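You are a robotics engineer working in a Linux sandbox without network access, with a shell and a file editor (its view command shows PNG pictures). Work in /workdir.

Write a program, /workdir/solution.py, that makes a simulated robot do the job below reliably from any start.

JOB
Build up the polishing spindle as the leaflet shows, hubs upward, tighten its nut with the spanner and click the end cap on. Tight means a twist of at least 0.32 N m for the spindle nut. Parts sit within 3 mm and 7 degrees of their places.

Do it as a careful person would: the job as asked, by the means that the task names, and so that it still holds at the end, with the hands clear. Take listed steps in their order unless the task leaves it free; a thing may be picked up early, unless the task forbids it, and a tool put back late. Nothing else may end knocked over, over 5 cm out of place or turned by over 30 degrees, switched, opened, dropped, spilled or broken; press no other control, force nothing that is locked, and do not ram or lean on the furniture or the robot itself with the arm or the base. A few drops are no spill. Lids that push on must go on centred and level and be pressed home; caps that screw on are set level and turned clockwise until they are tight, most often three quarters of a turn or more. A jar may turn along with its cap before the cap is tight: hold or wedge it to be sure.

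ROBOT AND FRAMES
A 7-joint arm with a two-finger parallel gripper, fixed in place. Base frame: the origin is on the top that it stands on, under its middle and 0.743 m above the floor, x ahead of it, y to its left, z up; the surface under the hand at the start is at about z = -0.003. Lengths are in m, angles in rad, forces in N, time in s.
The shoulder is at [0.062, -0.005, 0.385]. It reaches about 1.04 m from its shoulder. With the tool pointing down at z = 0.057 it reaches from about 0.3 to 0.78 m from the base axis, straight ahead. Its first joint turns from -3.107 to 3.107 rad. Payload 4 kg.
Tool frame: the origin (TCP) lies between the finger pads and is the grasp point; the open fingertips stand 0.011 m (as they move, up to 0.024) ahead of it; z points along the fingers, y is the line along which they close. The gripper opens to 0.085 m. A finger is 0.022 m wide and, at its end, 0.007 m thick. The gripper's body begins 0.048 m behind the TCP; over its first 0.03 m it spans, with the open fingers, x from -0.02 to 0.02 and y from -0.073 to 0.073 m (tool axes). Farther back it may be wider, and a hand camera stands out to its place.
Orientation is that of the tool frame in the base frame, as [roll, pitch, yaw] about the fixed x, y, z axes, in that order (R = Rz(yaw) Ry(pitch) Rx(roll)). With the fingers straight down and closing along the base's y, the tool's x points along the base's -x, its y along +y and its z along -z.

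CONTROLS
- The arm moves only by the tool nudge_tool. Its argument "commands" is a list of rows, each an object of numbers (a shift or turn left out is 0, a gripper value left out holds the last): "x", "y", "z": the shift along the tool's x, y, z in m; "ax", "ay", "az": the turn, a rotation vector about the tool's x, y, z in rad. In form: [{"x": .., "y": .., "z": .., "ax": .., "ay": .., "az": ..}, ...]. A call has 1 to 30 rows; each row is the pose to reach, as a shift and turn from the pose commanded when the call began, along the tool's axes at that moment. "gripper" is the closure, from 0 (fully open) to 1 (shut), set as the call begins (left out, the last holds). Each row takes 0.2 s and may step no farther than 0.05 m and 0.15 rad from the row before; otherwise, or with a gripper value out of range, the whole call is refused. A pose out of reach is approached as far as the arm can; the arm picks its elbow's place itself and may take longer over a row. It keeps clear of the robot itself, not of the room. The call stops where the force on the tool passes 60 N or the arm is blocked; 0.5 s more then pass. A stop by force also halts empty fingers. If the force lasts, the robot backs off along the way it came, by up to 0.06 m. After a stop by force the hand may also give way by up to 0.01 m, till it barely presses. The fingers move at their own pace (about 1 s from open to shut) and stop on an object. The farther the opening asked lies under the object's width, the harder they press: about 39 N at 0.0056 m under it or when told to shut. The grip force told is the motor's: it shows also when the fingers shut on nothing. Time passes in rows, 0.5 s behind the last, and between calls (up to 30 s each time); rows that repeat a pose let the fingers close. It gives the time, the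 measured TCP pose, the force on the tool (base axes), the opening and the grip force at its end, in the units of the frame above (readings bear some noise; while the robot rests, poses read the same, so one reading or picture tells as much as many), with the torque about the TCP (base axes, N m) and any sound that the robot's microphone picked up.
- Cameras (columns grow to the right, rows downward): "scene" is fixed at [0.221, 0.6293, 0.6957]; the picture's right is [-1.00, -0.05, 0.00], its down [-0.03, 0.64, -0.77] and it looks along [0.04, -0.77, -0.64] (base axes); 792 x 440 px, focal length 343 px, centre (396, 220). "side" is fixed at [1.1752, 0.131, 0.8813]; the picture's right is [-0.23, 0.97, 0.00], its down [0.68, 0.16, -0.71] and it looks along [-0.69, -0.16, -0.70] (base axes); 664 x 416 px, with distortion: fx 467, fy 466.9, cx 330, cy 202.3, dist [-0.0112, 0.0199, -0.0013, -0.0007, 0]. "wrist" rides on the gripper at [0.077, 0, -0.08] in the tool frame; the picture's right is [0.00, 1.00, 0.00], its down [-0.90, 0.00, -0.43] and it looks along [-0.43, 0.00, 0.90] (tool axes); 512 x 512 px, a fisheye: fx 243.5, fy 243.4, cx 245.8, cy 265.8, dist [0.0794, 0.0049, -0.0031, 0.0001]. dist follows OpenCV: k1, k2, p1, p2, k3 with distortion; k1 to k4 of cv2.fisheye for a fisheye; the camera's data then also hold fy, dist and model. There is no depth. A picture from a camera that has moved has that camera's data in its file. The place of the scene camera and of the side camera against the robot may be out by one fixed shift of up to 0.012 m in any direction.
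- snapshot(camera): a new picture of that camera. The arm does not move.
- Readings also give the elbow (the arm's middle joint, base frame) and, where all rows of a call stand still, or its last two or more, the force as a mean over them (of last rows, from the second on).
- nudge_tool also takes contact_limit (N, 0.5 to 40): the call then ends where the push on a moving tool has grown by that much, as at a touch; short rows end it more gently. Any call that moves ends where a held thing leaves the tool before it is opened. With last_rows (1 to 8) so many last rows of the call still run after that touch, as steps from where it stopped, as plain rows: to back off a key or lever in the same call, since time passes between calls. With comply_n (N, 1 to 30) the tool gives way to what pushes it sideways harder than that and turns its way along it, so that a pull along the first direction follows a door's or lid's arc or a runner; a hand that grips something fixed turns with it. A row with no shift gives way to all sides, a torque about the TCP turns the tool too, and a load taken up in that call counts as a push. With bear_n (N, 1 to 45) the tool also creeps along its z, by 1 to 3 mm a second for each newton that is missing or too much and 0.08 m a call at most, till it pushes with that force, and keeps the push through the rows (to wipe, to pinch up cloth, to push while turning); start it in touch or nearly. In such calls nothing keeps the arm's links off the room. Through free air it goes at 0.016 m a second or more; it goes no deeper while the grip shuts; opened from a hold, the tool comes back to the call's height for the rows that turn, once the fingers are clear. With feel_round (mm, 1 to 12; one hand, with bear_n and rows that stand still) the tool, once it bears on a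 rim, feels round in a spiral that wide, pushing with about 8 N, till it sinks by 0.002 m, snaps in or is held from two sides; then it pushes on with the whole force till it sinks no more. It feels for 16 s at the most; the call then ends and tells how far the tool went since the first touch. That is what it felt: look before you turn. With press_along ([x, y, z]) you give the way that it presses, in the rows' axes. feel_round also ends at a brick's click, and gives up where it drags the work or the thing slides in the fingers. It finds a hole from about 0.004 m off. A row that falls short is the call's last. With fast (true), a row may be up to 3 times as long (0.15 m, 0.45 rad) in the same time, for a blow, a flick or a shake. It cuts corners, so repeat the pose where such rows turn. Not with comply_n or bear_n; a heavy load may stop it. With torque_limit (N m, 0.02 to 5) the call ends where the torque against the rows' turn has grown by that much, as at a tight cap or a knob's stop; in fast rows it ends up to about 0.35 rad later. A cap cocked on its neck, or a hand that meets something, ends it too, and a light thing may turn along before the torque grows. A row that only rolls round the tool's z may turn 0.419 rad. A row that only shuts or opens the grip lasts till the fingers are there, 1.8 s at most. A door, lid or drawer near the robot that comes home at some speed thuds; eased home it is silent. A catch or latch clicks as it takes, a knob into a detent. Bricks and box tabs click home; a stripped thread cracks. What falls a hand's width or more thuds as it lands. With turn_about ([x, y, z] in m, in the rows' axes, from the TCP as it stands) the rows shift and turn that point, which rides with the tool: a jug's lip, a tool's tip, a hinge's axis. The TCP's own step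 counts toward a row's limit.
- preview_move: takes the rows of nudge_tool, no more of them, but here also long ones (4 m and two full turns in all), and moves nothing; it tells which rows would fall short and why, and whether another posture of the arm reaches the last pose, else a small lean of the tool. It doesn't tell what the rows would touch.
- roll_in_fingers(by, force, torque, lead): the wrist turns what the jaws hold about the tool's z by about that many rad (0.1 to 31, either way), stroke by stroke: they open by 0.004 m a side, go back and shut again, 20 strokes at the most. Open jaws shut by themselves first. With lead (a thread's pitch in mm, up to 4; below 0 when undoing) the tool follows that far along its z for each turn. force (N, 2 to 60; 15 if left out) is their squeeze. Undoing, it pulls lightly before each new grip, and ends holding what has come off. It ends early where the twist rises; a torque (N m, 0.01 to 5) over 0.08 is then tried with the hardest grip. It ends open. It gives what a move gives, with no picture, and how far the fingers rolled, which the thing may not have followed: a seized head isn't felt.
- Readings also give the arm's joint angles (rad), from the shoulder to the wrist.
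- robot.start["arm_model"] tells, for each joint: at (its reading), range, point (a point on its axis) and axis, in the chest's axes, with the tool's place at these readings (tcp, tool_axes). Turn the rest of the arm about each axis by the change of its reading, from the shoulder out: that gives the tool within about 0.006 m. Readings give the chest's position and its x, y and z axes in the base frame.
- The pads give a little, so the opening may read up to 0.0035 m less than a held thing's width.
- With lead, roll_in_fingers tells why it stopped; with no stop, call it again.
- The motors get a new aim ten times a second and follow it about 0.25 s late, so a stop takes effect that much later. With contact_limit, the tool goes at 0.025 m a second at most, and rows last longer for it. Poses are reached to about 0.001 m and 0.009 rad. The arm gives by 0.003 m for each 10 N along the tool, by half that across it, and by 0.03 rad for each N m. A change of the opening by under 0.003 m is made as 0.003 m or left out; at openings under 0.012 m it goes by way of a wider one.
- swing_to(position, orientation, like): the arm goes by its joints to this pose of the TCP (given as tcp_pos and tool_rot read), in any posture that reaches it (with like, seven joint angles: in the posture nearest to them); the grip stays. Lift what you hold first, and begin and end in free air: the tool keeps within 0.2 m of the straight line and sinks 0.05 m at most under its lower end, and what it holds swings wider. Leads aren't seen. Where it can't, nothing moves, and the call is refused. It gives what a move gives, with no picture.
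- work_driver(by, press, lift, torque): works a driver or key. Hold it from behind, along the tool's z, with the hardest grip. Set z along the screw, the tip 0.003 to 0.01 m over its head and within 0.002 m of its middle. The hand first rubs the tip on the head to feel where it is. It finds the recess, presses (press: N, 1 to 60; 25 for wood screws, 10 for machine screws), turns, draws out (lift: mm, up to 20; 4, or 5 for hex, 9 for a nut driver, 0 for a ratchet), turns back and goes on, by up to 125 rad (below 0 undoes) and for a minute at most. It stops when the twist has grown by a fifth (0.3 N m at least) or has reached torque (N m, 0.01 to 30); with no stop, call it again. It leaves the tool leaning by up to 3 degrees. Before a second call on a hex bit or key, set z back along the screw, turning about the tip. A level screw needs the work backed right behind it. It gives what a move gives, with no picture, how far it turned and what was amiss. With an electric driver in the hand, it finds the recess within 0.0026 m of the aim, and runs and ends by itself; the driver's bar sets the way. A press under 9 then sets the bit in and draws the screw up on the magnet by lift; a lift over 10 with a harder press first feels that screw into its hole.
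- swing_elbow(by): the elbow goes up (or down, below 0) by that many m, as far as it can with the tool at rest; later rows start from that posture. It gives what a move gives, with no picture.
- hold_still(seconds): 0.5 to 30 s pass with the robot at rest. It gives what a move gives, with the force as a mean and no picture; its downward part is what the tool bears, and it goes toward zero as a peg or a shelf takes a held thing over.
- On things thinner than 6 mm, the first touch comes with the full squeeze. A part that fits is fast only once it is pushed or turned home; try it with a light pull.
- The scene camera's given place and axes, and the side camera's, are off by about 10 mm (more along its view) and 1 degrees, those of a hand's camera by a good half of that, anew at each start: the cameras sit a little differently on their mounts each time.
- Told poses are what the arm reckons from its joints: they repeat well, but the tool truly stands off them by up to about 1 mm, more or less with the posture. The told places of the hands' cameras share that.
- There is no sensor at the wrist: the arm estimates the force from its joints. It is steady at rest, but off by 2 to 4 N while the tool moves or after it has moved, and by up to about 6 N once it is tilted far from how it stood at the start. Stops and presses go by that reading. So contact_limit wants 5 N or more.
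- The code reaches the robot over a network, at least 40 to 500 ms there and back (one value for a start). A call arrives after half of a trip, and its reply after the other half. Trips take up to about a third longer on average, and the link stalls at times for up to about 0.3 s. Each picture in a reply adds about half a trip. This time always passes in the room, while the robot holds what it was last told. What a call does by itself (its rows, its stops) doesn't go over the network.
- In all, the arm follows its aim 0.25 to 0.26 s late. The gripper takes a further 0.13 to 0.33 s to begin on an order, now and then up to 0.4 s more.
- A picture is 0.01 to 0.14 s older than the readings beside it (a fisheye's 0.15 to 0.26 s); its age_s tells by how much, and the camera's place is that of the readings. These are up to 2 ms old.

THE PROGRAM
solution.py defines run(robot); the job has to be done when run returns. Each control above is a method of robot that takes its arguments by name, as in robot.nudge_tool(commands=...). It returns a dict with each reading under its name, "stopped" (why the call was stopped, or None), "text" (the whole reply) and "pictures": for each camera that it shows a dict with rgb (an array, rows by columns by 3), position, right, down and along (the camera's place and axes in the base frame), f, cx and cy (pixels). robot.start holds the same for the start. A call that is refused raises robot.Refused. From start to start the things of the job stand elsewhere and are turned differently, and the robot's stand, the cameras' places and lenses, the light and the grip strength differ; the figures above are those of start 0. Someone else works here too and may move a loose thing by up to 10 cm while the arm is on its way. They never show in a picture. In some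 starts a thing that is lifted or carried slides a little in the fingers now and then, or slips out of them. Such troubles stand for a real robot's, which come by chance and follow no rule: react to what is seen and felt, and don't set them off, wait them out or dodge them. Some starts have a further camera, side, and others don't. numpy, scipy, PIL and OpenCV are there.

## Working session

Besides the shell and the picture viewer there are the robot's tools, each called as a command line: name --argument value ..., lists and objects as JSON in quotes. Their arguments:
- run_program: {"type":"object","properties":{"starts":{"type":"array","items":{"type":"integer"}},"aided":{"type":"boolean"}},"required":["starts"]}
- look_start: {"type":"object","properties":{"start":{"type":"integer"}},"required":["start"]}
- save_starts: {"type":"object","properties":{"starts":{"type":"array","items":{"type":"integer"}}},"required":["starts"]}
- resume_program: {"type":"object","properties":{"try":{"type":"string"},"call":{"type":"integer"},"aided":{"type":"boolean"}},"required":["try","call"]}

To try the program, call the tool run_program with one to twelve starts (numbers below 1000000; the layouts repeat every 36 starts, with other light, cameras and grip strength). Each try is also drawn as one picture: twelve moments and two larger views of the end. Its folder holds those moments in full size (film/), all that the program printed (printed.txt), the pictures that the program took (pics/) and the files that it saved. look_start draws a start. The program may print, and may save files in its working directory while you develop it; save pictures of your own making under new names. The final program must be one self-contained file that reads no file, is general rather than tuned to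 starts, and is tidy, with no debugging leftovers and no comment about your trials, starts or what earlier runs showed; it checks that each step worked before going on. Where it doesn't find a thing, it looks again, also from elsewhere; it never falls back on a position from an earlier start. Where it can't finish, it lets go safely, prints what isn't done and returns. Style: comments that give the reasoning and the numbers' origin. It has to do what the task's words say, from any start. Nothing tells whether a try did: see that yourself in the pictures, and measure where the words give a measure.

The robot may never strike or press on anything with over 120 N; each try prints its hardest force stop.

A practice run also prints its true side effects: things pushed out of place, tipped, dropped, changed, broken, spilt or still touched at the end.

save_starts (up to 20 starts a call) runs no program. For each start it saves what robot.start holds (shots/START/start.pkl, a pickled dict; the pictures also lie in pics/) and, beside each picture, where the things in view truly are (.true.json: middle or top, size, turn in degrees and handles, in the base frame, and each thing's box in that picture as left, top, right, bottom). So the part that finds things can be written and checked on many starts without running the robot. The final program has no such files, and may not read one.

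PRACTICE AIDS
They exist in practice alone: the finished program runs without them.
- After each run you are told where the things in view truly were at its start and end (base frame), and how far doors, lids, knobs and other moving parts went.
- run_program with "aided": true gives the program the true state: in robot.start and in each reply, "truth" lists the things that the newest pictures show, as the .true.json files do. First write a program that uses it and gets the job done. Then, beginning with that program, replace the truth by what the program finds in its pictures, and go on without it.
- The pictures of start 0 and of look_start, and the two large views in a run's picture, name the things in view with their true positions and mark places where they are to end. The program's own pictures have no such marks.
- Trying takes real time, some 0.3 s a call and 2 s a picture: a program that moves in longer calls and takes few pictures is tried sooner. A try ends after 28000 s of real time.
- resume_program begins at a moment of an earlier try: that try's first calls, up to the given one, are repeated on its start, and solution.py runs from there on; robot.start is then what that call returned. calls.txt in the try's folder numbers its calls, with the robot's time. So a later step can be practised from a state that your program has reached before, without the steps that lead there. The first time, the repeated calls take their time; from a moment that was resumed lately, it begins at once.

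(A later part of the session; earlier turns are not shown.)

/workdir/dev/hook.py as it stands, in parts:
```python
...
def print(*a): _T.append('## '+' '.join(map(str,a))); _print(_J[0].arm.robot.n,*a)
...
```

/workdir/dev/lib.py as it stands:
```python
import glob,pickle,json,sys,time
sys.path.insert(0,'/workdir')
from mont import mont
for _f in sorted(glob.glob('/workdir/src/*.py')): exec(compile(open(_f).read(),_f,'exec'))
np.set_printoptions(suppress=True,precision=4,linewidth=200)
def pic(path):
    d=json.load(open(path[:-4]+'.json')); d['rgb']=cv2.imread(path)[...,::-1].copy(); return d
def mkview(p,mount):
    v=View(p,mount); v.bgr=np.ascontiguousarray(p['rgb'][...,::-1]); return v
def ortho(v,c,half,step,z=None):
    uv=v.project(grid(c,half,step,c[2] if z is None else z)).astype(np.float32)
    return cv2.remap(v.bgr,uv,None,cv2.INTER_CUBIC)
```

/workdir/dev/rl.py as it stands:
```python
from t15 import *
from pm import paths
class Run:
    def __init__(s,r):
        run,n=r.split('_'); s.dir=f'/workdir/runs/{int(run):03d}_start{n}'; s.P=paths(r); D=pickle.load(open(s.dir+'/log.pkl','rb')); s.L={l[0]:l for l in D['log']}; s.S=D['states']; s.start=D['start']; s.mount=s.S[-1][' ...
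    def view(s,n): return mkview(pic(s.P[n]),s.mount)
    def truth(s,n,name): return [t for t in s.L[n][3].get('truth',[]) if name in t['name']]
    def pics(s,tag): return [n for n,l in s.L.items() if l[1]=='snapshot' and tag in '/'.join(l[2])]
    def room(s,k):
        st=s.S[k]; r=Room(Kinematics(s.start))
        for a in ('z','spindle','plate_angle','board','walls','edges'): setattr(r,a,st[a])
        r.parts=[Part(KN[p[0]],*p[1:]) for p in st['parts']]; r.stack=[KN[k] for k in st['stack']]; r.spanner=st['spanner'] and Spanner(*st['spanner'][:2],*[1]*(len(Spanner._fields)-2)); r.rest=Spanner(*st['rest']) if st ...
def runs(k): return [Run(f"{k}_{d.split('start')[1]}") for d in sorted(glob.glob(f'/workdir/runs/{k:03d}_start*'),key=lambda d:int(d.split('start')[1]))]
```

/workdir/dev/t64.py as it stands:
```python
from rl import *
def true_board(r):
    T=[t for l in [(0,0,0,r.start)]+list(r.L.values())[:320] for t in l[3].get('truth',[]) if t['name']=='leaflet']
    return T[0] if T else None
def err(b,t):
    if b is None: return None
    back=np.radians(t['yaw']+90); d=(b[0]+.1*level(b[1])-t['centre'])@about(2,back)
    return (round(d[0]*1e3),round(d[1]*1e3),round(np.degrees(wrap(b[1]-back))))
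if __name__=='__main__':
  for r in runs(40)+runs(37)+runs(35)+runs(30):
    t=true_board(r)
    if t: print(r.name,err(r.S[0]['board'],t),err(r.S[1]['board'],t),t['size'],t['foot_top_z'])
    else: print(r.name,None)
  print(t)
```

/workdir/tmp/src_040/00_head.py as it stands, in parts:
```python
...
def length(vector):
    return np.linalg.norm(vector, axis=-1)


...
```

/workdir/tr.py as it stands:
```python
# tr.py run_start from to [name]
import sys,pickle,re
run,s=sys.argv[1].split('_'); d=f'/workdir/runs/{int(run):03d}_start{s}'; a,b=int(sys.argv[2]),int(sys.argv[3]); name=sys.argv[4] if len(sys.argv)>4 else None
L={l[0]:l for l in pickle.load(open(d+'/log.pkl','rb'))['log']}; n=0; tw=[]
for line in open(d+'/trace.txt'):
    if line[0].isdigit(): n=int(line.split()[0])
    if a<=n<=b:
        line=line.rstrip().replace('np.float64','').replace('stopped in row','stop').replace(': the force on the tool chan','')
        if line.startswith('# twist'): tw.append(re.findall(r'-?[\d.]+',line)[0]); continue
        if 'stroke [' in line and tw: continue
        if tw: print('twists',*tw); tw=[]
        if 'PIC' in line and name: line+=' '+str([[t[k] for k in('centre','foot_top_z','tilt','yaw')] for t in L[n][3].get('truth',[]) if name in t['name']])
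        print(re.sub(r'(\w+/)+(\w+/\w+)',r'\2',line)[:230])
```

run_program --starts '[8,108,110,112,114,115,118,122,125,120,128,127]' --aided true

```text
start 8: the program ran to its end; ended at 1062 s after 489 calls; force stops 0; side effects: none; picture: runs/042_start8/film.png
truly, at the start (base frame, m): shaft collar middle [0.639, -0.148, -0.001], turned -27.0 degrees; flange middle [0.546, -0.332, -0.003], turned 7.0 degrees; felt wheel middle [0.687, -0.397, 0.007], turned -27.0 degrees; flange middle [0.345, 0.403, -0.003], turned -164.0 degrees; spacer middle [0.556, -0.148, 0.002], turned 95.0 degrees; flange middle [0.749, -0.153, -0.003], turned 54.0 degrees; brush wheel middle [0.494, -0.225, 0.007], turned 152.0 degrees; flange middle [0.589, 0.005, -0.003], turned -67.0 degrees; spacer middle [0.38, 0.221, 0.002], turned 17.0 degrees; flange middle [0.767, -0.275, -0.003], turned 34.0 degrees; mop wheel middle [0.288, 0.138, 0.007], turned -50.0 degrees; flange middle [0.315, 0.03, -0.003], turned -35.0 degrees; thrust washer middle [0.534, 0.155, -0.003], turned 37.0 degrees; spindle nut middle [0.258, -0.092, -0.002], turned -179.0 degrees; end cap middle [0.355, -0.127, 0.002], turned -40.0 degrees
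truly, at the end (base frame, m): shaft collar middle [0.449, -0.032, 0.029], turned 146.0 degrees; flange middle [0.449, -0.032, 0.103], turned -3.0 degrees; felt wheel middle [0.449, -0.033, 0.058], turned 74.0 degrees; flange middle [0.449, -0.032, 0.167], turned 136.0 degrees; spacer middle [0.448, -0.032, 0.09], turned 84.0 degrees; flange middle [0.449, -0.033, 0.076], turned 81.0 degrees; brush wheel middle [0.448, -0.032, 0.122], turned 164.0 degrees; flange middle [0.449, -0.032, 0.14], turned -77.0 degrees; spacer middle [0.449, -0.032, 0.154], turned -13.0 degrees; flange middle [0.448, -0.032, 0.039], turned 92.0 degrees; mop wheel middle [0.449, -0.032, 0.185], turned -68.0 degrees; flange middle [0.449, -0.033, 0.204], turned -35.0 degrees; thrust washer middle [0.448, -0.032, 0.212], turned -4.0 degrees; spindle nut middle [0.449, -0.032, 0.222], turned -90.0 degrees; end cap middle [0.449, -0.032, 0.241], turned 20.0 degrees
269 Trying to put on the mop wheel (step 12): it slipped out of the fingers.
486 The spindle is built up.

start 108: the program ran to its end; ended at 1439 s after 575 calls; force stops 0; side effects: none; picture: runs/042_start108/film.png
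truly, at the start (base frame, m): shaft collar middle [0.659, -0.069, -0.002], turned 132.0 degrees; flange middle [0.595, -0.012, -0.004], turned 62.0 degrees; felt wheel middle [0.647, 0.081, 0.006], turned -141.0 degrees; flange middle [0.357, 0.146, -0.004], turned 112.0 degrees; spacer middle [0.79, -0.134, 0.001], turned -130.0 degrees; flange middle [0.545, 0.182, -0.004], turned 144.0 degrees; brush wheel middle [0.536, -0.124, 0.006], turned 42.0 degrees; flange middle [0.194, 0.146, -0.004], turned 159.0 degrees; spacer middle [0.32, 0.236, 0.001], turned 6.0 degrees; flange middle [0.389, -0.089, -0.004], turned 172.0 degrees; mop wheel middle [0.228, -0.003, 0.006], turned -122.0 degrees; flange middle [0.523, 0.099, -0.004], turned -124.0 degrees; thrust washer middle [0.318, 0.051, -0.004], turned 163.0 degrees; spindle nut middle [0.345, 0.385, -0.004], turned 162.0 degrees; end cap middle [0.4, 0.197, 0.001], turned 102.0 degrees
truly, at the end (base frame, m): shaft collar middle [0.434, 0.042, 0.028], turned 111.0 degrees; flange middle [0.434, 0.042, 0.038], turned -106.0 degrees; felt wheel middle [0.434, 0.042, 0.057], turned -172.0 degrees; flange middle [0.434, 0.042, 0.166], turned 74.0 degrees; spacer middle [0.434, 0.042, 0.089], turned -150.0 degrees; flange middle [0.434, 0.042, 0.075], turned 100.0 degrees; brush wheel middle [0.434, 0.042, 0.12], turned 50.0 degrees; flange middle [0.434, 0.042, 0.203], turned -162.0 degrees; spacer middle [0.434, 0.042, 0.152], turned -12.0 degrees; flange middle [0.434, 0.042, 0.139], turned -109.0 degrees; mop wheel middle [0.434, 0.042, 0.184], turned -92.0 degrees; flange middle [0.434, 0.042, 0.102], turned -145.0 degrees; thrust washer middle [0.434, 0.042, 0.211], turned 158.0 degrees; spindle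 nut middle [0.434, 0.042, 0.22], turned 110.0 degrees; end cap middle [0.434, 0.042, 0.24], turned 111.0 degrees
570 The spindle is built up.

start 110: the program ran to its end; ended at 1022 s after 470 calls; force stops 0; side effects: none; picture: runs/042_start110/film.png
truly, at the start (base frame, m): shaft collar middle [0.764, -0.058, 0.001], turned -32.0 degrees; flange middle [0.578, -0.039, 0.0], turned 40.0 degrees; felt wheel middle [0.842, -0.139, 0.009], turned 134.0 degrees; flange middle [0.362, -0.075, 0.0], turned -23.0 degrees; spacer middle [0.597, 0.128, 0.004], turned 99.0 degrees; flange middle [0.454, -0.138, 0.0], turned 130.0 degrees; brush wheel middle [0.676, -0.228, 0.009], turned -33.0 degrees; flange middle [0.389, 0.199, 0.0], turned -136.0 degrees; spacer middle [0.589, 0.058, 0.004], turned -167.0 degrees; flange middle [0.649, 0.023, 0.0], turned -125.0 degrees; mop wheel middle [0.29, 0.085, 0.009], turned -81.0 degrees; flange middle [0.535, -0.151, 0.0], turned 48.0 degrees; thrust washer middle [0.476, 0.17, -0.001], turned -18.0 degrees; spindle nut middle [0.389, 0.287, 0.0], turned -45.0 degrees; end cap middle [0.56, 0.095, 0.005], turned 34.0 degrees
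truly, at the end (base frame, m): shaft collar middle [0.466, -0.008, 0.031], turned -162.0 degrees; flange middle [0.466, -0.008, 0.079], turned 60.0 degrees; felt wheel middle [0.466, -0.008, 0.06], turned 104.0 degrees; flange middle [0.466, -0.008, 0.206], turned -33.0 degrees; spacer middle [0.466, -0.008, 0.092], turned 69.0 degrees; flange middle [0.466, -0.007, 0.143], turned -1.0 degrees; brush wheel middle [0.466, -0.007, 0.124], turned -50.0 degrees; flange middle [0.466, -0.008, 0.169], turned -164.0 degrees; spacer middle [0.466, -0.007, 0.156], turned 170.0 degrees; flange middle [0.466, -0.008, 0.042], turned -176.0 degrees; mop wheel middle [0.466, -0.008, 0.188], turned -91.0 degrees; flange middle [0.466, -0.008, 0.106], turned 56.0 degrees; thrust washer middle [0.466, -0.008, 0.215], turned -57.0 degrees; spindle nut middle [0.466, -0.008, 0.224], turned -50.0 degrees; end cap middle [0.466, -0.008, 0.243], turned 44.0 degrees
460 The spindle is built up.

start 112: the program ran to its end; ended at 1182 s after 480 calls; force stops 0; side effects: none; picture: runs/042_start112/film.png
truly, at the start (base frame, m): shaft collar middle [0.855, 0.201, 0.006], turned 88.0 degrees; flange middle [0.524, 0.278, 0.004], turned -131.0 degrees; felt wheel middle [0.646, 0.245, 0.014], turned 173.0 degrees; flange middle [0.447, 0.05, 0.004], turned 99.0 degrees; spacer middle [0.775, 0.221, 0.009], turned -96.0 degrees; flange middle [0.56, 0.125, 0.004], turned -129.0 degrees; brush wheel middle [0.688, 0.075, 0.014], turned 158.0 degrees; flange middle [0.299, 0.289, 0.004], turned 156.0 degrees; spacer middle [0.546, 0.347, 0.009], turned 50.0 degrees; flange middle [0.392, 0.268, 0.004], turned -77.0 degrees; mop wheel middle [0.297, 0.171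, 0.014], turned -10.0 degrees; flange middle [0.398, 0.187, 0.004], turned -103.0 degrees; thrust washer middle [0.232, 0.334, 0.004], turned 103.0 degrees; spindle nut middle [0.404, 0.335, 0.005], turned -114.0 degrees; end cap middle [0.317, -0.025, 0.009], turned -169.0 degrees
truly, at the end (base frame, m): shaft collar middle [0.48, 0.169, 0.036], turned 167.0 degrees; flange middle [0.479, 0.169, 0.046], turned -131.0 degrees; felt wheel middle [0.48, 0.169, 0.065], turned -158.0 degrees; flange middle [0.479, 0.169, 0.147], turned 112.0 degrees; spacer middle [0.48, 0.169, 0.097], turned -56.0 degrees; flange middle [0.48, 0.169, 0.083], turned -138.0 degrees; brush wheel middle [0.479, 0.169, 0.129], turned 149.0 degrees; flange middle [0.479, 0.169, 0.211], turned 155.0 degrees; spacer middle [0.479, 0.169, 0.161], turned 59.0 degrees; flange middle [0.479, 0.169, 0.11], turned -86.0 degrees; mop wheel middle [0.479, 0.169, 0.193], turned -41.0 degrees; flange middle [0.48, 0.168, 0.174], turned -123.0 degrees; thrust washer middle [0.48, 0.168, 0.22], turned 102.0 degrees; spindle nut middle [0.48, 0.169, 0.229], turned -119.0 degrees; end cap middle [0.48, 0.169, 0.248], turned 12.0 degrees
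466 The spindle is built up.

start 114: the program ran to its end; ended at 2833 s after 1196 calls; force stops 3, the hardest at 69 N; side effects: spindle leaflet is still touched; picture: runs/042_start114/film.png
truly, at the start (base frame, m): shaft collar middle [0.699, -0.236, 0.003], turned 4.0 degrees; flange middle [0.678, 0.069, 0.002], turned 148.0 degrees; felt wheel middle [0.891, -0.281, 0.011], turned -41.0 degrees; flange middle [0.633, -0.015, 0.002], turned 74.0 degrees; spacer middle [0.669, -0.147, 0.006], turned 43.0 degrees; flange middle [0.714, -0.072, 0.002], turned 3.0 degrees; brush wheel middle [0.545, -0.188, 0.011], turned 30.0 degrees; flange middle [0.455, 0.25, 0.002], turned 113.0 degrees; spacer middle [0.235, 0.137, 0.006], turned -98.0 degrees; flange middle [0.392, 0.094, 0.002], turned -79.0 degrees; mop wheel middle [0.301, 0.008, 0.011], turned -63.0 degrees; flange middle [0.314, 0.171, 0.002], turned -129.0 degrees; thrust washer middle [0.478, 0.163, 0.001], turned 86.0 degrees; spindle nut middle [0.343, 0.232, 0.002], turned 116.0 degrees; end cap middle [0.558, 0.14, 0.007], turned 46.0 degrees; leaflet middle [0.407, -0.359, 0.13], turned 149.0 degrees
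truly, at the end (base frame, m): shaft collar middle [0.499, -0.011, 0.033], turned -26.0 degrees; flange middle [0.499, -0.011, 0.081], turned 117.0 degrees; felt wheel middle [0.499, -0.011, 0.062], turned -71.0 degrees; flange middle [0.499, -0.011, 0.108], turned 57.0 degrees; spacer middle [0.499, -0.011, 0.094], turned 21.0 degrees; flange middle [0.499, -0.011, 0.044], turned -20.0 degrees; brush wheel middle [0.499, -0.011, 0.126], turned 28.0 degrees; flange middle [0.499, -0.011, 0.145], turned 93.0 degrees; spacer middle [0.219, 0.13, 0.009], turned -166.0 degrees; flange middle [0.392, 0.094, 0.002], turned -79.0 degrees; mop wheel middle [0.301, 0.008, 0.011], turned -63.0 degrees; flange middle [0.314, 0.171, 0.002], turned -129.0 degrees; thrust washer middle [0.478, 0.163, 0.001], turned 86.0 degrees; spindle nut middle [0.343, 0.232, 0.002], turned 116.0 degrees; end cap middle [0.558, 0.14, 0.007], turned 46.0 degrees; leaflet middle [0.345, -0.407, 0.151], turned 128.0 degrees
246 Trying to put on the spacer (step 10): it slipped out of the fingers.
456 Trying to put on the spacer (step 10): the spacer is not where it was seen.
654 Trying to put on the spacer (step 10): the spacer is not where it was seen.
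864 Trying to put on the spacer (step 10): no spacer is to be seen.
1072 Trying to put on the spacer (step 10): the spacer is not where it was seen.
1166 Trying to put on the spacer (step 10): the arm keeps meeting things that were not seen.
1168 Trying to put on the spacer (step 10): the arm keeps meeting things that were not seen.
1170 Trying to put on the spacer (step 10): the arm keeps meeting things that were not seen.
1171 The hand stays where it is: the arm keeps meeting things that were not seen.
1171 Not done: put on the spacer (step 10); put on the flange (step 11); put on the mop wheel (step 12); put on the flange (step 13); put on the thrust washer (step 14); run the nut down; tighten the nut; put the spanner back; put the spanner's rest back; set the cap on the tip; click the cap home.

start 115: the program ran to its end; ended at 1008 s after 462 calls; force stops 0; side effects: none; picture: runs/042_start115/film.png
truly, at the start (base frame, m): shaft collar middle [0.525, -0.059, 0.0], turned -7.0 degrees; flange middle [0.337, -0.217, -0.002], turned -63.0 degrees; felt wheel middle [0.762, -0.466, 0.008], turned -171.0 degrees; flange middle [0.427, 0.061, -0.002], turned 131.0 degrees; spacer middle [0.578, -0.278, 0.003], turned -26.0 degrees; flange middle [0.841, -0.377, -0.002], turned 179.0 degrees; brush wheel middle [0.514, -0.367, 0.008], turned 32.0 degrees; flange middle [0.376, 0.151, -0.002], turned 96.0 degrees; spacer middle [0.228, -0.018, 0.003], turned -145.0 degrees; flange middle [0.639, -0.155, -0.002], turned -41.0 degrees; mop wheel middle [0.283, -0.126, 0.008], turned 46.0 degrees; flange middle [0.377, -0.056, -0.002], turned -132.0 degrees; thrust washer middle [0.332, 0.08, -0.002], turned -10.0 degrees; spindle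 nut middle [0.333, 0.018, -0.001], turned 32.0 degrees; end cap middle [0.376, -0.271, 0.003], turned -36.0 degrees
truly, at the end (base frame, m): shaft collar middle [0.454, -0.175, 0.03], turned -31.0 degrees; flange middle [0.454, -0.175, 0.141], turned -54.0 degrees; felt wheel middle [0.454, -0.175, 0.059], turned -120.0 degrees; flange middle [0.454, -0.175, 0.104], turned 57.0 degrees; spacer middle [0.454, -0.176, 0.091], turned -88.0 degrees; flange middle [0.454, -0.175, 0.04], turned -80.0 degrees; brush wheel middle [0.454, -0.175, 0.123], turned -23.0 degrees; flange middle [0.454, -0.175, 0.168], turned 53.0 degrees; spacer middle [0.454, -0.175, 0.154], turned 165.0 degrees; flange middle [0.454, -0.175, 0.077], turned -26.0 degrees; mop wheel middle [0.454, -0.175, 0.186], turned 16.0 degrees; flange middle [0.454, -0.175, 0.205], turned -142.0 degrees; thrust washer middle [0.454, -0.175, 0.213], turned -50.0 degrees; spindle nut middle [0.454, -0.175, 0.223], turned 0.0 degrees; end cap middle [0.454, -0.175, 0.242], turned 14.0 degrees
460 The spindle is built up.

start 118: the program ran to its end; ended at 1048 s after 471 calls; force stops 0; side effects: none; picture: runs/042_start118/film.png
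truly, at the start (base frame, m): shaft collar middle [0.378, -0.667, 0.004], turned -39.0 degrees; flange middle [0.502, -0.571, 0.003], turned 63.0 degrees; felt wheel middle [0.232, -0.581, 0.012], turned -155.0 degrees; flange middle [0.426, -0.19, 0.003], turned -121.0 degrees; spacer middle [0.502, -0.428, 0.007], turned -91.0 degrees; flange middle [0.479, -0.769, 0.003], turned 72.0 degrees; brush wheel middle [0.386, -0.475, 0.012], turned 116.0 degrees; flange middle [0.198, -0.347, 0.003], turned 77.0 degrees; spacer middle [0.569, 0.014, 0.007], turned 142.0 degrees; flange middle [0.268, -0.704, 0.003], turned -172.0 degrees; mop wheel middle [0.268, -0.109, 0.012], turned -169.0 degrees; flange middle [0.495, -0.297, 0.003], turned -160.0 degrees; thrust washer middle [0.473, -0.117, 0.002], turned 36.0 degrees; spindle nut middle [0.395, -0.043, 0.003], turned -68.0 degrees; end cap middle [0.412, -0.086, 0.008], turned 102.0 degrees
truly, at the end (base frame, m): shaft collar middle [0.345, -0.322, 0.034], turned 11.0 degrees; flange middle [0.345, -0.322, 0.108], turned 92.0 degrees; felt wheel middle [0.345, -0.322, 0.063], turned -95.0 degrees; flange middle [0.345, -0.322, 0.172], turned -150.0 degrees; spacer middle [0.345, -0.322, 0.095], turned -80.0 degrees; flange middle [0.345, -0.322, 0.045], turned 151.0 degrees; brush wheel middle [0.345, -0.322, 0.127], turned 136.0 degrees; flange middle [0.345, -0.322, 0.209], turned 48.0 degrees; spacer middle [0.345, -0.322, 0.159], turned 112.0 degrees; flange middle [0.345, -0.322, 0.082], turned -110.0 degrees; mop wheel middle [0.345, -0.322, 0.191], turned 171.0 degrees; flange middle [0.345, -0.322, 0.145], turned 171.0 degrees; thrust washer middle [0.345, -0.322, 0.218], turned -11.0 degrees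; spindle nut middle [0.345, -0.322, 0.227], turned -70.0 degrees; end cap middle [0.345, -0.322, 0.246], turned 102.0 degrees
307 Trying to put on the thrust washer (step 14): the thrust washer is not where it was seen.
469 The spindle is built up.

start 122: the program ran to its end; ended at 1026 s after 478 calls; force stops 0; side effects: none; picture: runs/042_start122/film.png
truly, at the start (base frame, m): shaft collar middle [0.727, 0.451, 0.006], turned -146.0 degrees; flange middle [0.693, 0.335, 0.004], turned 36.0 degrees; felt wheel middle [0.943, 0.372, 0.014], turned -129.0 degrees; flange middle [0.434, 0.234, 0.004], turned 177.0 degrees; spacer middle [0.6, 0.468, 0.009], turned 74.0 degrees; flange middle [0.571, 0.16, 0.004], turned 106.0 degrees; brush wheel middle [0.746, 0.222, 0.014], turned -81.0 degrees; flange middle [0.25, 0.297, 0.004], turned 25.0 degrees; spacer middle [0.467, 0.171, 0.009], turned -173.0 degrees; flange middle [0.467, 0.108, 0.004], turned -109.0 degrees; mop wheel middle [0.348, 0.124, 0.014], turned 154.0 degrees; flange middle [0.615, 0.406, 0.004], turned 90.0 degrees; thrust washer middle [0.356, 0.403, 0.004], turned -78.0 degrees; spindle nut middle [0.595, 0.235, 0.005], turned 43.0 degrees; end cap middle [0.459, 0.337, 0.009], turned 35.0 degrees
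truly, at the end (base frame, m): shaft collar middle [0.538, 0.306, 0.036], turned 135.0 degrees; flange middle [0.539, 0.305, 0.046], turned 17.0 degrees; felt wheel middle [0.538, 0.306, 0.065], turned 179.0 degrees; flange middle [0.539, 0.305, 0.147], turned 157.0 degrees; spacer middle [0.538, 0.306, 0.097], turned 45.0 degrees; flange middle [0.539, 0.305, 0.11], turned 140.0 degrees; brush wheel middle [0.539, 0.305, 0.129], turned -40.0 degrees; flange middle [0.538, 0.306, 0.174], turned -26.0 degrees; spacer middle [0.538, 0.305, 0.161], turned 177.0 degrees; flange middle [0.538, 0.305, 0.211], turned -79.0 degrees; mop wheel middle [0.538, 0.305, 0.193], turned 114.0 degrees; flange middle [0.538, 0.305, 0.083], turned 70.0 degrees; thrust washer middle [0.538, 0.305, 0.22], turned -79.0 degrees; spindle nut middle [0.538, 0.305, 0.229], turned 20.0 degrees; end cap middle [0.538, 0.305, 0.248], turned -23.0 degrees
473 The spindle is built up.

start 125: the program ran to its end; ended at 678 s after 358 calls; force stops 0; side effects: none; picture: runs/042_start125/film.png
truly, at the start (base frame, m): shaft collar middle [0.921, 0.04, -0.003], turned -166.0 degrees; flange middle [0.662, 0.066, -0.004], turned -151.0 degrees; felt wheel middle [0.895, -0.176, 0.005], turned -144.0 degrees; flange middle [0.384, -0.208, -0.004], turned 70.0 degrees; spacer middle [0.782, 0.0, 0.0], turned 120.0 degrees; flange middle [0.76, 0.077, -0.004], turned 16.0 degrees; brush wheel middle [0.647, -0.198, 0.005], turned -4.0 degrees; flange middle [0.515, 0.075, -0.004], turned -75.0 degrees; spacer middle [0.665, -0.022, 0.0], turned 91.0 degrees; flange middle [0.679, -0.084, -0.004], turned 81.0 degrees; mop wheel middle [0.336, 0.023, 0.005], turned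 45.0 degrees; flange middle [0.526, -0.241, -0.004], turned -101.0 degrees; thrust washer middle [0.281, -0.181, -0.005], turned 64.0 degrees; spindle nut middle [0.459, -0.049, -0.004], turned -6.0 degrees; end cap middle [0.502, -0.169, 0.001], turned -65.0 degrees
truly, at the end (base frame, m): shaft collar middle [0.533, -0.081, 0.027], turned -135.0 degrees; flange middle [0.533, -0.081, 0.101], turned 169.0 degrees; felt wheel middle [0.534, -0.081, 0.056], turned -96.0 degrees; flange middle [0.533, -0.081, 0.202], turned 75.0 degrees; spacer middle [0.534, -0.081, 0.088], turned 80.0 degrees; flange middle [0.534, -0.081, 0.038], turned 26.0 degrees; brush wheel middle [0.534, -0.081, 0.12], turned 7.0 degrees; flange middle [0.534, -0.081, 0.165], turned -84.0 degrees; spacer middle [0.533, -0.081, 0.152], turned 61.0 degrees; flange middle [0.534, -0.081, 0.075], turned 46.0 degrees; mop wheel middle [0.533, -0.08, 0.184], turned 0.0 degrees; flange middle [0.533, -0.081, 0.138], turned -103.0 degrees; thrust washer middle [0.533, -0.081, 0.211], turned 63.0 degrees; spindle nut middle [0.459, -0.049, -0.004], turned -6.0 degrees; end cap middle [0.502, -0.169, 0.001], turned -65.0 degrees
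207 Trying to put on the flange (step 9): it slipped out of the fingers.
345 Trying to run the nut down: something lies in the way to the spindle nut.
346 Trying to run the nut down: there is no clear way for the arm.
347 Trying to run the nut down: there is no clear way for the arm.
348 Trying to run the nut down: there is no clear way for the arm.
349 Trying to run the nut down: there is no clear way for the arm.
350 Trying to run the nut down: there is no clear way for the arm.
351 Trying to run the nut down: there is no clear way for the arm.
352 Trying to run the nut down: there is no clear way for the arm.
358 Not done: run the nut down; tighten the nut; put the spanner back; put the spanner's rest back; set the cap on the tip; click the cap home.

start 120: the program ran to its end; ended at 1232 s after 490 calls; force stops 0; side effects: none; picture: runs/042_start120/film.png
truly, at the start (base frame, m): shaft collar middle [0.66, -0.119, -0.003], turned 110.0 degrees; flange middle [0.595, -0.051, -0.005], turned 149.0 degrees; felt wheel middle [0.731, -0.286, 0.005], turned 165.0 degrees; flange middle [0.558, 0.052, -0.005], turned 84.0 degrees; spacer middle [0.631, -0.214, 0.0], turned -168.0 degrees; flange middle [0.706, -0.039, -0.005], turned 168.0 degrees; brush wheel middle [0.531, -0.15, 0.005], turned -160.0 degrees; flange middle [0.419, 0.272, -0.005], turned 159.0 degrees; spacer middle [0.201, 0.14, 0.0], turned 63.0 degrees; flange middle [0.286, -0.165, -0.005], turned -106.0 degrees; mop wheel middle [0.256, -0.011, 0.005], turned -85.0 degrees; flange middle [0.495, 0.138, -0.005], turned -4.0 degrees; thrust washer middle [0.358, 0.343, -0.005], turned -15.0 degrees; spindle nut middle [0.333, 0.109, -0.004], turned 169.0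 degrees; end cap middle [0.364, 0.163, 0.0], turned 105.0 degrees
truly, at the end (base frame, m): shaft collar middle [0.43, -0.004, 0.027], turned 83.0 degrees; flange middle [0.43, -0.004, 0.074], turned 117.0 degrees; felt wheel middle [0.431, -0.004, 0.056], turned 160.0 degrees; flange middle [0.431, -0.004, 0.138], turned 54.0 degrees; spacer middle [0.431, -0.004, 0.088], turned 179.0 degrees; flange middle [0.431, -0.004, 0.037], turned 147.0 degrees; brush wheel middle [0.431, -0.004, 0.12], turned -150.0 degrees; flange middle [0.431, -0.004, 0.165], turned 129.0 degrees; spacer middle [0.431, -0.004, 0.152], turned 53.0 degrees; flange middle [0.431, -0.004, 0.202], turned -79.0 degrees; mop wheel middle [0.431, -0.003, 0.184], turned -66.0 degrees; flange middle [0.431, -0.004, 0.101], turned -24.0 degrees; thrust washer middle [0.431, -0.004, 0.211], turned -45.0 degrees; spindle nut middle [0.431, -0.004, 0.22], turned 150.0 degrees; end cap middle [0.431, -0.004, 0.239], turned 108.0 degrees
290 Trying to put on the flange (step 13): it slipped out of the fingers.
305 Trying to put on the flange (step 13): it slipped out of the fingers.
485 The spindle is built up.

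start 128: the program ran to its end; ended at 1101 s after 503 calls; force stops 0; side effects: none; picture: runs/042_start128/film.png
truly, at the start (base frame, m): shaft collar middle [0.672, -0.026, 0.003], turned 47.0 degrees; flange middle [0.663, 0.076, 0.001], turned 48.0 degrees; felt wheel middle [0.737, -0.151, 0.011], turned -42.0 degrees; flange middle [0.395, -0.109, 0.001], turned 140.0 degrees; spacer middle [0.485, 0.165, 0.006], turned -83.0 degrees; flange middle [0.514, -0.065, 0.001], turned -164.0 degrees; brush wheel middle [0.553, -0.192, 0.011], turned -46.0 degrees; flange middle [0.588, 0.135, 0.001], turned -149.0 degrees; spacer middle [0.384, 0.382, 0.006], turned -20.0 degrees; flange middle [0.624, -0.1, 0.001], turned -29.0 degrees; mop wheel middle [0.25, 0.083, 0.011], turned 74.0 degrees; flange middle [0.336, -0.031, 0.001], turned -138.0 degrees; thrust washer middle [0.421, 0.141, 0.001], turned -124.0 degrees; spindle nut middle [0.237, 0.254, 0.001], turned 33.0 degrees; end cap middle [0.363, 0.144, 0.006], turned 46.0 degrees; leaflet middle [0.43, -0.383, 0.129], turned 144.0 degrees
truly, at the end (base frame, m): shaft collar middle [0.447, 0.027, 0.033], turned -163.0 degrees; flange middle [0.446, 0.027, 0.043], turned 78.0 degrees; felt wheel middle [0.446, 0.027, 0.062], turned 20.0 degrees; flange middle [0.446, 0.026, 0.171], turned 110.0 degrees; spacer middle [0.446, 0.027, 0.157], turned -113.0 degrees; flange middle [0.447, 0.027, 0.144], turned -154.0 degrees; brush wheel middle [0.447, 0.026, 0.125], turned -47.0 degrees; flange middle [0.447, 0.027, 0.107], turned -140.0 degrees; spacer middle [0.447, 0.026, 0.094], turned -31.0 degrees; flange middle [0.447, 0.026, 0.08], turned 131.0 degrees; mop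 wheel middle [0.447, 0.026, 0.189], turned 25.0 degrees; flange middle [0.446, 0.027, 0.208], turned -147.0 degrees; thrust washer middle [0.447, 0.026, 0.216], turned -125.0 degrees; spindle nut middle [0.447, 0.027, 0.225], turned 61.0 degrees; end cap middle [0.447, 0.027, 0.245], turned -14.0 degrees
493 The spindle is built up.

start 127: the program ran to its end; ended at 1284 s after 626 calls; force stops 0; side effects: none; picture: runs/042_start127/film.png
truly, at the start (base frame, m): shaft collar middle [0.959, 0.142, -0.003], turned -132.0 degrees; flange middle [0.63, 0.133, -0.005], turned 171.0 degrees; felt wheel middle [0.915, -0.023, 0.005], turned -175.0 degrees; flange middle [0.336, -0.177, -0.005], turned -52.0 degrees; spacer middle [0.595, -0.208, 0.0], turned 35.0 degrees; flange middle [0.79, 0.143, -0.005], turned 135.0 degrees; brush wheel middle [0.744, -0.131, 0.005], turned 100.0 degrees; flange middle [0.29, -0.084, -0.005], turned -76.0 degrees; spacer middle [0.412, 0.058, 0.0], turned -147.0 degrees; flange middle [0.517, 0.078, -0.005], turned 3.0 degrees; mop wheel middle [0.461, -0.258, 0.005], turned -164.0 degrees; flange middle [0.673, -0.029, -0.005], turned -89.0 degrees; thrust washer middle [0.438, -0.048, -0.005], turned 94.0 degrees; spindle nut middle [0.297, 0.026, -0.005], turned -99.0 degrees; end cap middle [0.553, -0.143, 0.0], turned 9.0 degrees
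truly, at the end (base frame, m): shaft collar middle [0.54, -0.049, 0.027], turned 138.0 degrees; flange middle [0.54, -0.048, 0.101], turned 150.0 degrees; felt wheel middle [0.54, -0.048, 0.056], turned -144.0 degrees; flange middle [0.54, -0.048, 0.165], turned 0.0 degrees; spacer middle [0.54, -0.048, 0.088], turned 49.0 degrees; flange middle [0.54, -0.048, 0.037], turned 89.0 degrees; brush wheel middle [0.54, -0.048, 0.119], turned 71.0 degrees; flange middle [0.54, -0.048, 0.202], turned -70.0 degrees; spacer middle [0.54, -0.048, 0.151], turned -157.0 degrees; flange middle [0.54, -0.048, 0.138], turned -17.0 degrees; mop wheel middle [0.54, -0.048, 0.183], turned -139.0 degrees; flange middle [0.54, -0.049, 0.074], turned -120.0 degrees; thrust washer middle [0.54, -0.048, 0.21], turned 105.0 degrees; spindle nut middle [0.54, -0.048, 0.219], turned 0.0 degrees; end cap middle [0.54, -0.048, 0.239], turned 59.0 degrees
96 Trying to put on the felt wheel (step 4): it slipped out of the fingers.
191 Trying to put on the brush wheel (step 8): it slipped out of the fingers.
312 Trying to put on the flange (step 13): it slipped out of the fingers.
612 The spindle is built up.
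```

```bash
cd /workdir; python tr.py 42_114 232 252 | cut -c1-170; grep -n "stopped" runs/042_start114/trace.txt | grep swing | cut -c1-170; python tr.py 42_125 336 352 | cut -c1-170; cd dev; cat t65.py | head -30
```

```text
232 473 lower_onto_spindle/lead [500.6 -2.8 162.9] F[-1 -3 0] o51.6 stop 12
# lower_onto_spindle flange [-0.1 0.3 -0.4] sp[499.2 -11.5 -2.1]
233 474 let_go/jaws [500.6 -2.7 162.8] F[-1 -3 -0] o63.6
234 476 back_off/shift [509.0 45.2 199.5] F[-1 -2 -2] o63.6
# persist ('put on the flange (step 9)', True, 234)
235 477 pick/jaws [508.1 44.4 199.1] F[-1 -2 -1] o34.8
236 478 swing/swing_toward [438.2 104.4 180.1] F[-0 -3 -1] o34.8
237 480 swing/swing_toward [247.4 170.2 68.6] F[0 -0 0] o34.8
239 PIC pick/picture
240 483 take/pick [241.4 154.8 35.9] F[-3 -1 -0] o34.8
241 484 take/pick [239.3 148.9 33.6] F[0 0 0] o34.8
242 486 take/pick [239.2 148.8 20.5] F[0 -0 1] o34.8 stop 8g
243 487 take/pick [239.3 147.1 21.7] F[-1 -0 -1] o34.8
244 488 pick/jaws [239.3 147.2 21.8] F[-1 -0 -1] o23.7
245 489 take/pick [247.9 169.7 69.5] F[-1 -2 -1] o23.7
# pick spacer at[236 138 -2] off[-12.7 0.0 22.7] lean 0.92
246 491 swing/swing_toward [329.2 152.5 112.5] F[-1 -2 -2] o13.5 the held thing left the tool; the commanded p
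## Trying to put on the spacer (step 10): it slipped out of the fingers.
247 493 look/jaws [327.9 153.3 111.3] F[0 -1 -1] o85.2
248 495 swing/swing_toward [266.2 240.7 181.3] F[-0 -1 -1] o85.2
250 PIC look/picture
251 504 swing/swing_toward [146.5 490.3 208.5] F[-1 0 2] o85.2
252 507 swing/swing_toward [197.4 352.6 202.7] F[-0 1 -1] o85.2
336 632 let_go/jaws [526.3 -90.7 229.6] F[-1 0 1] o41.6
337 633 back_off/shift [495.6 -127.7 266.3] F[-1 -2 -3] o41.6
# persist ('put on the thrust washer (step 14)', True, 337)
338 634 pick/jaws [496.0 -127.5 266.0] F[-0 -2 -3] o29.4
339 637 swing/swing_toward [478.9 -101.9 480.1] F[-3 -1 -3] o29.4
340 645 swing/swing_toward [599.1 83.9 415.0] F[-1 -1 -2] o29.4
341 649 swing/swing_toward [431.1 -26.1 380.4] F[-5 2 -2] o29.4
342 652 swing/swing_toward [488.0 21.2 175.3] F[-3 -1 -0] o29.4
343 654 swing/swing_toward [430.5 -26.7 59.3] F[-2 -0 0] o29.4
345 PIC pick/picture
## Trying to run the nut down: something lies in the way to the spindle nut.
346 656 pick/jaws [430.6 -26.9 59.6] F[-2 -0 0] o29.4
## Trying to run the nut down: there is no clear way for the arm.
347 657 pick/jaws [430.6 -26.9 59.6] F[-2 -0 0] o29.4
## Trying to run the nut down: there is no clear way for the arm.
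348 658 pick/jaws [430.6 -26.9 59.7] F[-2 -0 0] o29.4
## Trying to run the nut down: there is no clear way for the arm.
349 659 pick/jaws [430.6 -26.9 59.7] F[-2 -0 0] o29.4
## Trying to run the nut down: there is no clear way for the arm.
350 660 pick/jaws [430.6 -26.9 59.7] F[-2 -0 0] o29.4
## Trying to run the nut down: there is no clear way for the arm.
351 661 pick/jaws [430.6 -26.9 59.7] F[-2 -0 0] o29.4
## Trying to run the nut down: there is no clear way for the arm.
352 662 pick/jaws [430.6 -26.9 59.7] F[-2 -0 0] o29.4
## Trying to run the nut down: there is no clear way for the arm.
# persist ('run the nut down', False, 352)
from t64 import *
from multiprocessing import Pool
import lib
src=open('/workdir/src/25_find.py').read().replace('return (edge, back) if score > 7 else None','return edge,back,score'); exec(src,lib.__dict__)
def job(name):
    r=Run(name); t=true_board(r); room=r.room(1); out=[]
    for k,m,z in ((7,np.zeros(6),-.005),(11,r.mount,r.z)):
        r.mount=m; room.z=z; V=[r.view(n) for n in [0]+r.pics('survey')][:k]
        spots=room.bench_cells(.03); b=lib.find_board(V,spots[room.inside_bench(spots)>.05]); out.append((err(b,t),round(b[2])))
    return name,out
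if __name__=='__main__':
    cv2.setNumThreads(1)
    print('; '.join(str(x) for x in Pool(2).map(job,[r.name for r in runs(40)+runs(37)+runs(35)+runs(30)])))
```

View /workdir/runs/042_start114/film.png

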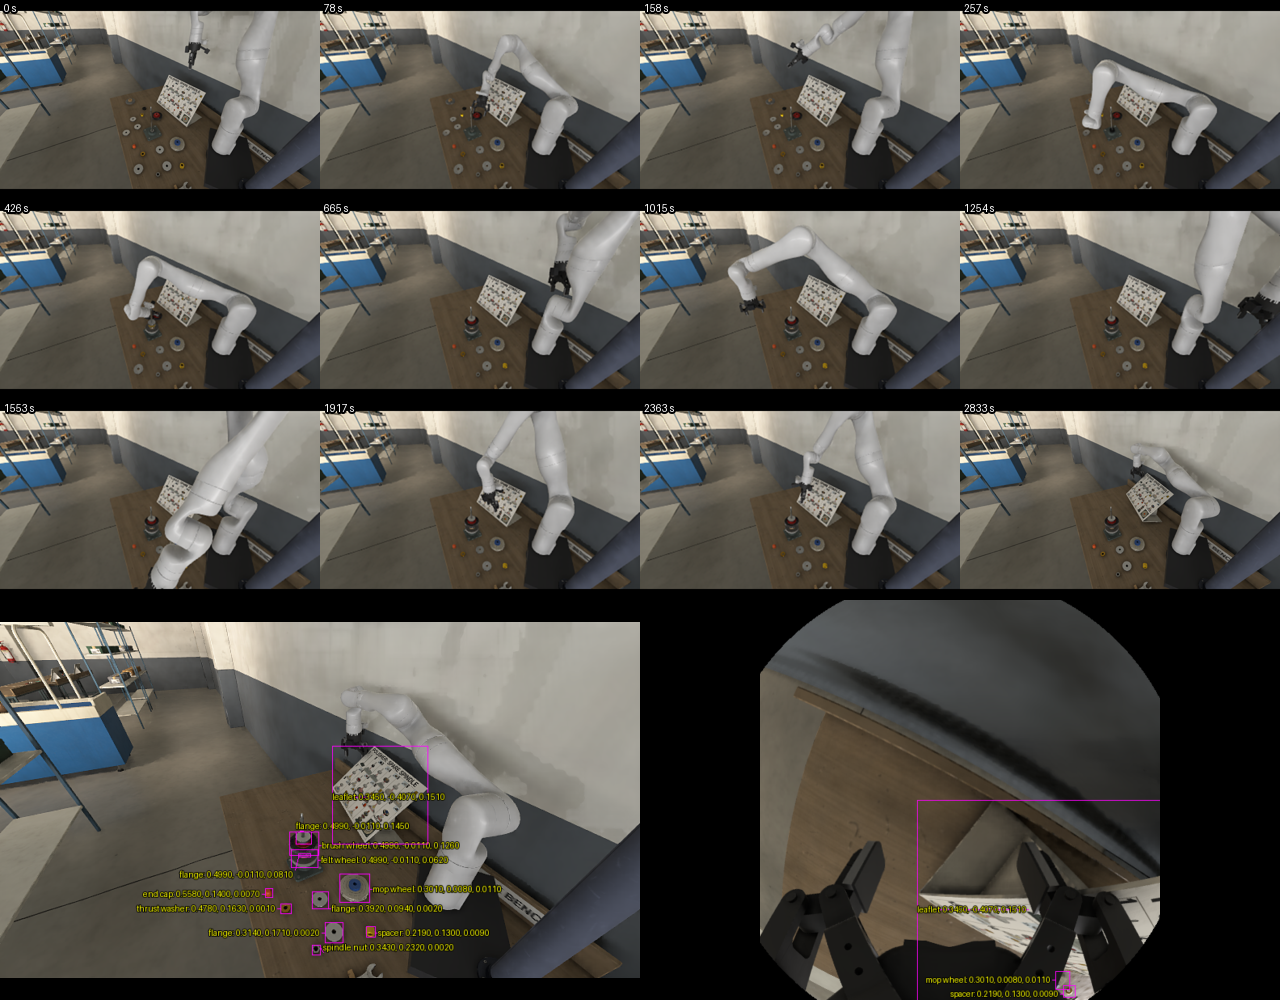

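```bash
cd /workdir; grep -n "force\|blocked\|OTHER\|reach" runs/042_start114/trace.txt | grep -v "8g\|grew" | cut -c1-200 | head -20; cd dev; cat > t74.py <<'E'
from t64 import *
r=Run('42_114'); print(true_board(r)); 
for k in (1,-1):
    st=r.S[k]; print(st['board'],[(np.round(n,2),round(o,3)) for n,o in st['edges']],[(np.round(n,2),round(o,3)) for n,o in st['walls']])
last=None
for n,l in r.L.items():
    if l[1]=='snapshot':
        t=r.truth(n,'leaflet')
        if t and (last is None or length(np.array(t[0]['centre'])-last)>.002): last=np.array(t[0]['centre']); print(n,last,t[0]['yaw'])
print([(n,l[3]['wrist_force']) for n,l in r.L.items() if n>250 and length(np.array(l[3].get('wrist_force',[0])))>12][:20])
E
python t74.py
```

```text
34:40 122 measure/feel_bench/shift [405.3 -114.6 21.7] F[-2 -0 0] o0.0 stopped in row 14: the force on the tool chan 
66:76 219 stack/take/pick [691.5 -230.8 20.2] F[0 0 3] o48.9 stopped in row 8: the force on the tool chang 
77:86 243 stack/lower_onto_spindle/lead [494.8 -2.3 51.3] F[-1 -0 1] o36.0 stopped in row 23: the force on the tool chan 
89:97 259 stack/take/pick [709.2 -64.2 18.1] F[1 0 2] o62.7 stopped in row 9: the force on the tool chang 
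100:107 279 stack/lower_onto_spindle/lead [497.6 -7.6 61.4] F[0 1 2] o50.4 stopped in row 22: the force on the tool chan 
112:118 296 stack/take/pick [884.1 -274.9 34.9] F[-0 -1 2] o51.3 stopped in row 8: the force on the tool chang 
124:129 320 stack/lower_onto_spindle/lead [495.4 0.6 87.5] F[0 -0 1] o38.1 stopped in row 21: the force on the tool chan 
135:139 333 stack/take/pick [673.2 75.4 18.0] F[-1 -1 2] o62.4 stopped in row 9: the force on the tool chang 
147:150 351 stack/lower_onto_spindle/lead [497.8 -2.7 99.0] F[-0 -0 2] o51.9 stopped in row 18: the force on the tool chan 
158:160 366 stack/take/pick [669.1 -136.0 20.8] F[-1 -1 1] o34.8 stopped in row 9: the force on the tool chang 
169:170 383 stack/lower_onto_spindle/lead [501.4 -0.9 109.8] F[0 -1 1] o24.0 stopped in row 18: the force on the tool chan 
180:180 396 stack/take/pick [631.5 -5.7 17.8] F[-1 -0 2] o62.7 stopped in row 9: the force on the tool chang 
191:190 410 stack/lower_onto_spindle/lead [500.7 -5.0 171.2] F[1 -2 -1] o51.6 stopped in row 12: the force on the tool chan 
192:191 413 stack/lower_onto_spindle/lead [500.3 -4.7 126.6] F[-1 -2 1] o51.6 stopped in row 6: the force on the tool chang 
204:202 428 stack/take/pick [548.4 -178.0 35.2] F[-1 1 -0] o50.4 stopped in row 8: the force on the tool chang 
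215:212 444 stack/lower_onto_spindle/lead [500.6 -1.8 151.5] F[-2 -2 1] o39.9 stopped in row 15: the force on the tool chan 
225:221 456 stack/take/pick [454.6 259.2 17.7] F[-0 -1 0] o63.3 stopped in row 9: the force on the tool chang 
237:232 473 stack/lower_onto_spindle/lead [500.6 -2.8 162.9] F[-1 -3 0] o51.6 stopped in row 12: the force on the tool chan 
248:242 486 stack/take/pick [239.2 148.8 20.5] F[0 -0 1] o34.8 stopped in row 8: the force on the tool chang 
267:# OTHER POSTURE [1.40 -0.02 0.00 2.32 -0.16 0.67 0.65] [1.143, -0.019, -0.244, 2.32, -0.178, 0.675, 0.672]
{'name': 'leaflet', 'centre': [0.407, -0.359, 0.13], 'size': [0.42, 0.193, 0.265], 'yaw': 149.0, 'tilt': 0, 'foot_top_z': [-0.003, 0.263]}
(array([ 0.4562, -0.2728, -0.0021]), np.float64(4.1727902047863905)) [(array([0.64, 0.77, 0.  ]), np.float64(0.542)), (array([-0.77,  0.64,  0.  ]), np.float64(0.278)), (array([-0.64, -0.77,  0.  ]), np.float64(0.284)), (array([ 0.77, -0.64,  0.  ]), np.float64(1.085))] [(array([-0.64, -0.77,  0.  ]), np.float64(0.244)), (array([-0.77,  0.64,  0.  ]), np.float64(0.358)), (array([ 0.77, -0.64,  0.  ]), np.float64(1.165))]
(array([ 0.4562, -0.2728, -0.0021]), np.float64(4.1727902047863905)) [(array([0.64, 0.77, 0.  ]), np.float64(0.542)), (array([-0.77,  0.64,  0.  ]), np.float64(0.278)), (array([-0.64, -0.77,  0.  ]), np.float64(0.283)), (array([ 0.77, -0.64,  0.  ]), np.float64(1.133))] [(array([-0.64, -0.77,  0.  ]), np.float64(0.243)), (array([-0.77,  0.64,  0.  ]), np.float64(0.358)), (array([ 0.77, -0.64,  0.  ]), np.float64(1.213))]
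3 [ 0.407 -0.359  0.13 ] 149.0
[(525, [28.9, 12.4, 9.9]), (526, [28.8, 12.4, 10.1]), (725, [15.4, 5.5, 0.4]), (726, [15.4, 5.5, 0.3])]
```

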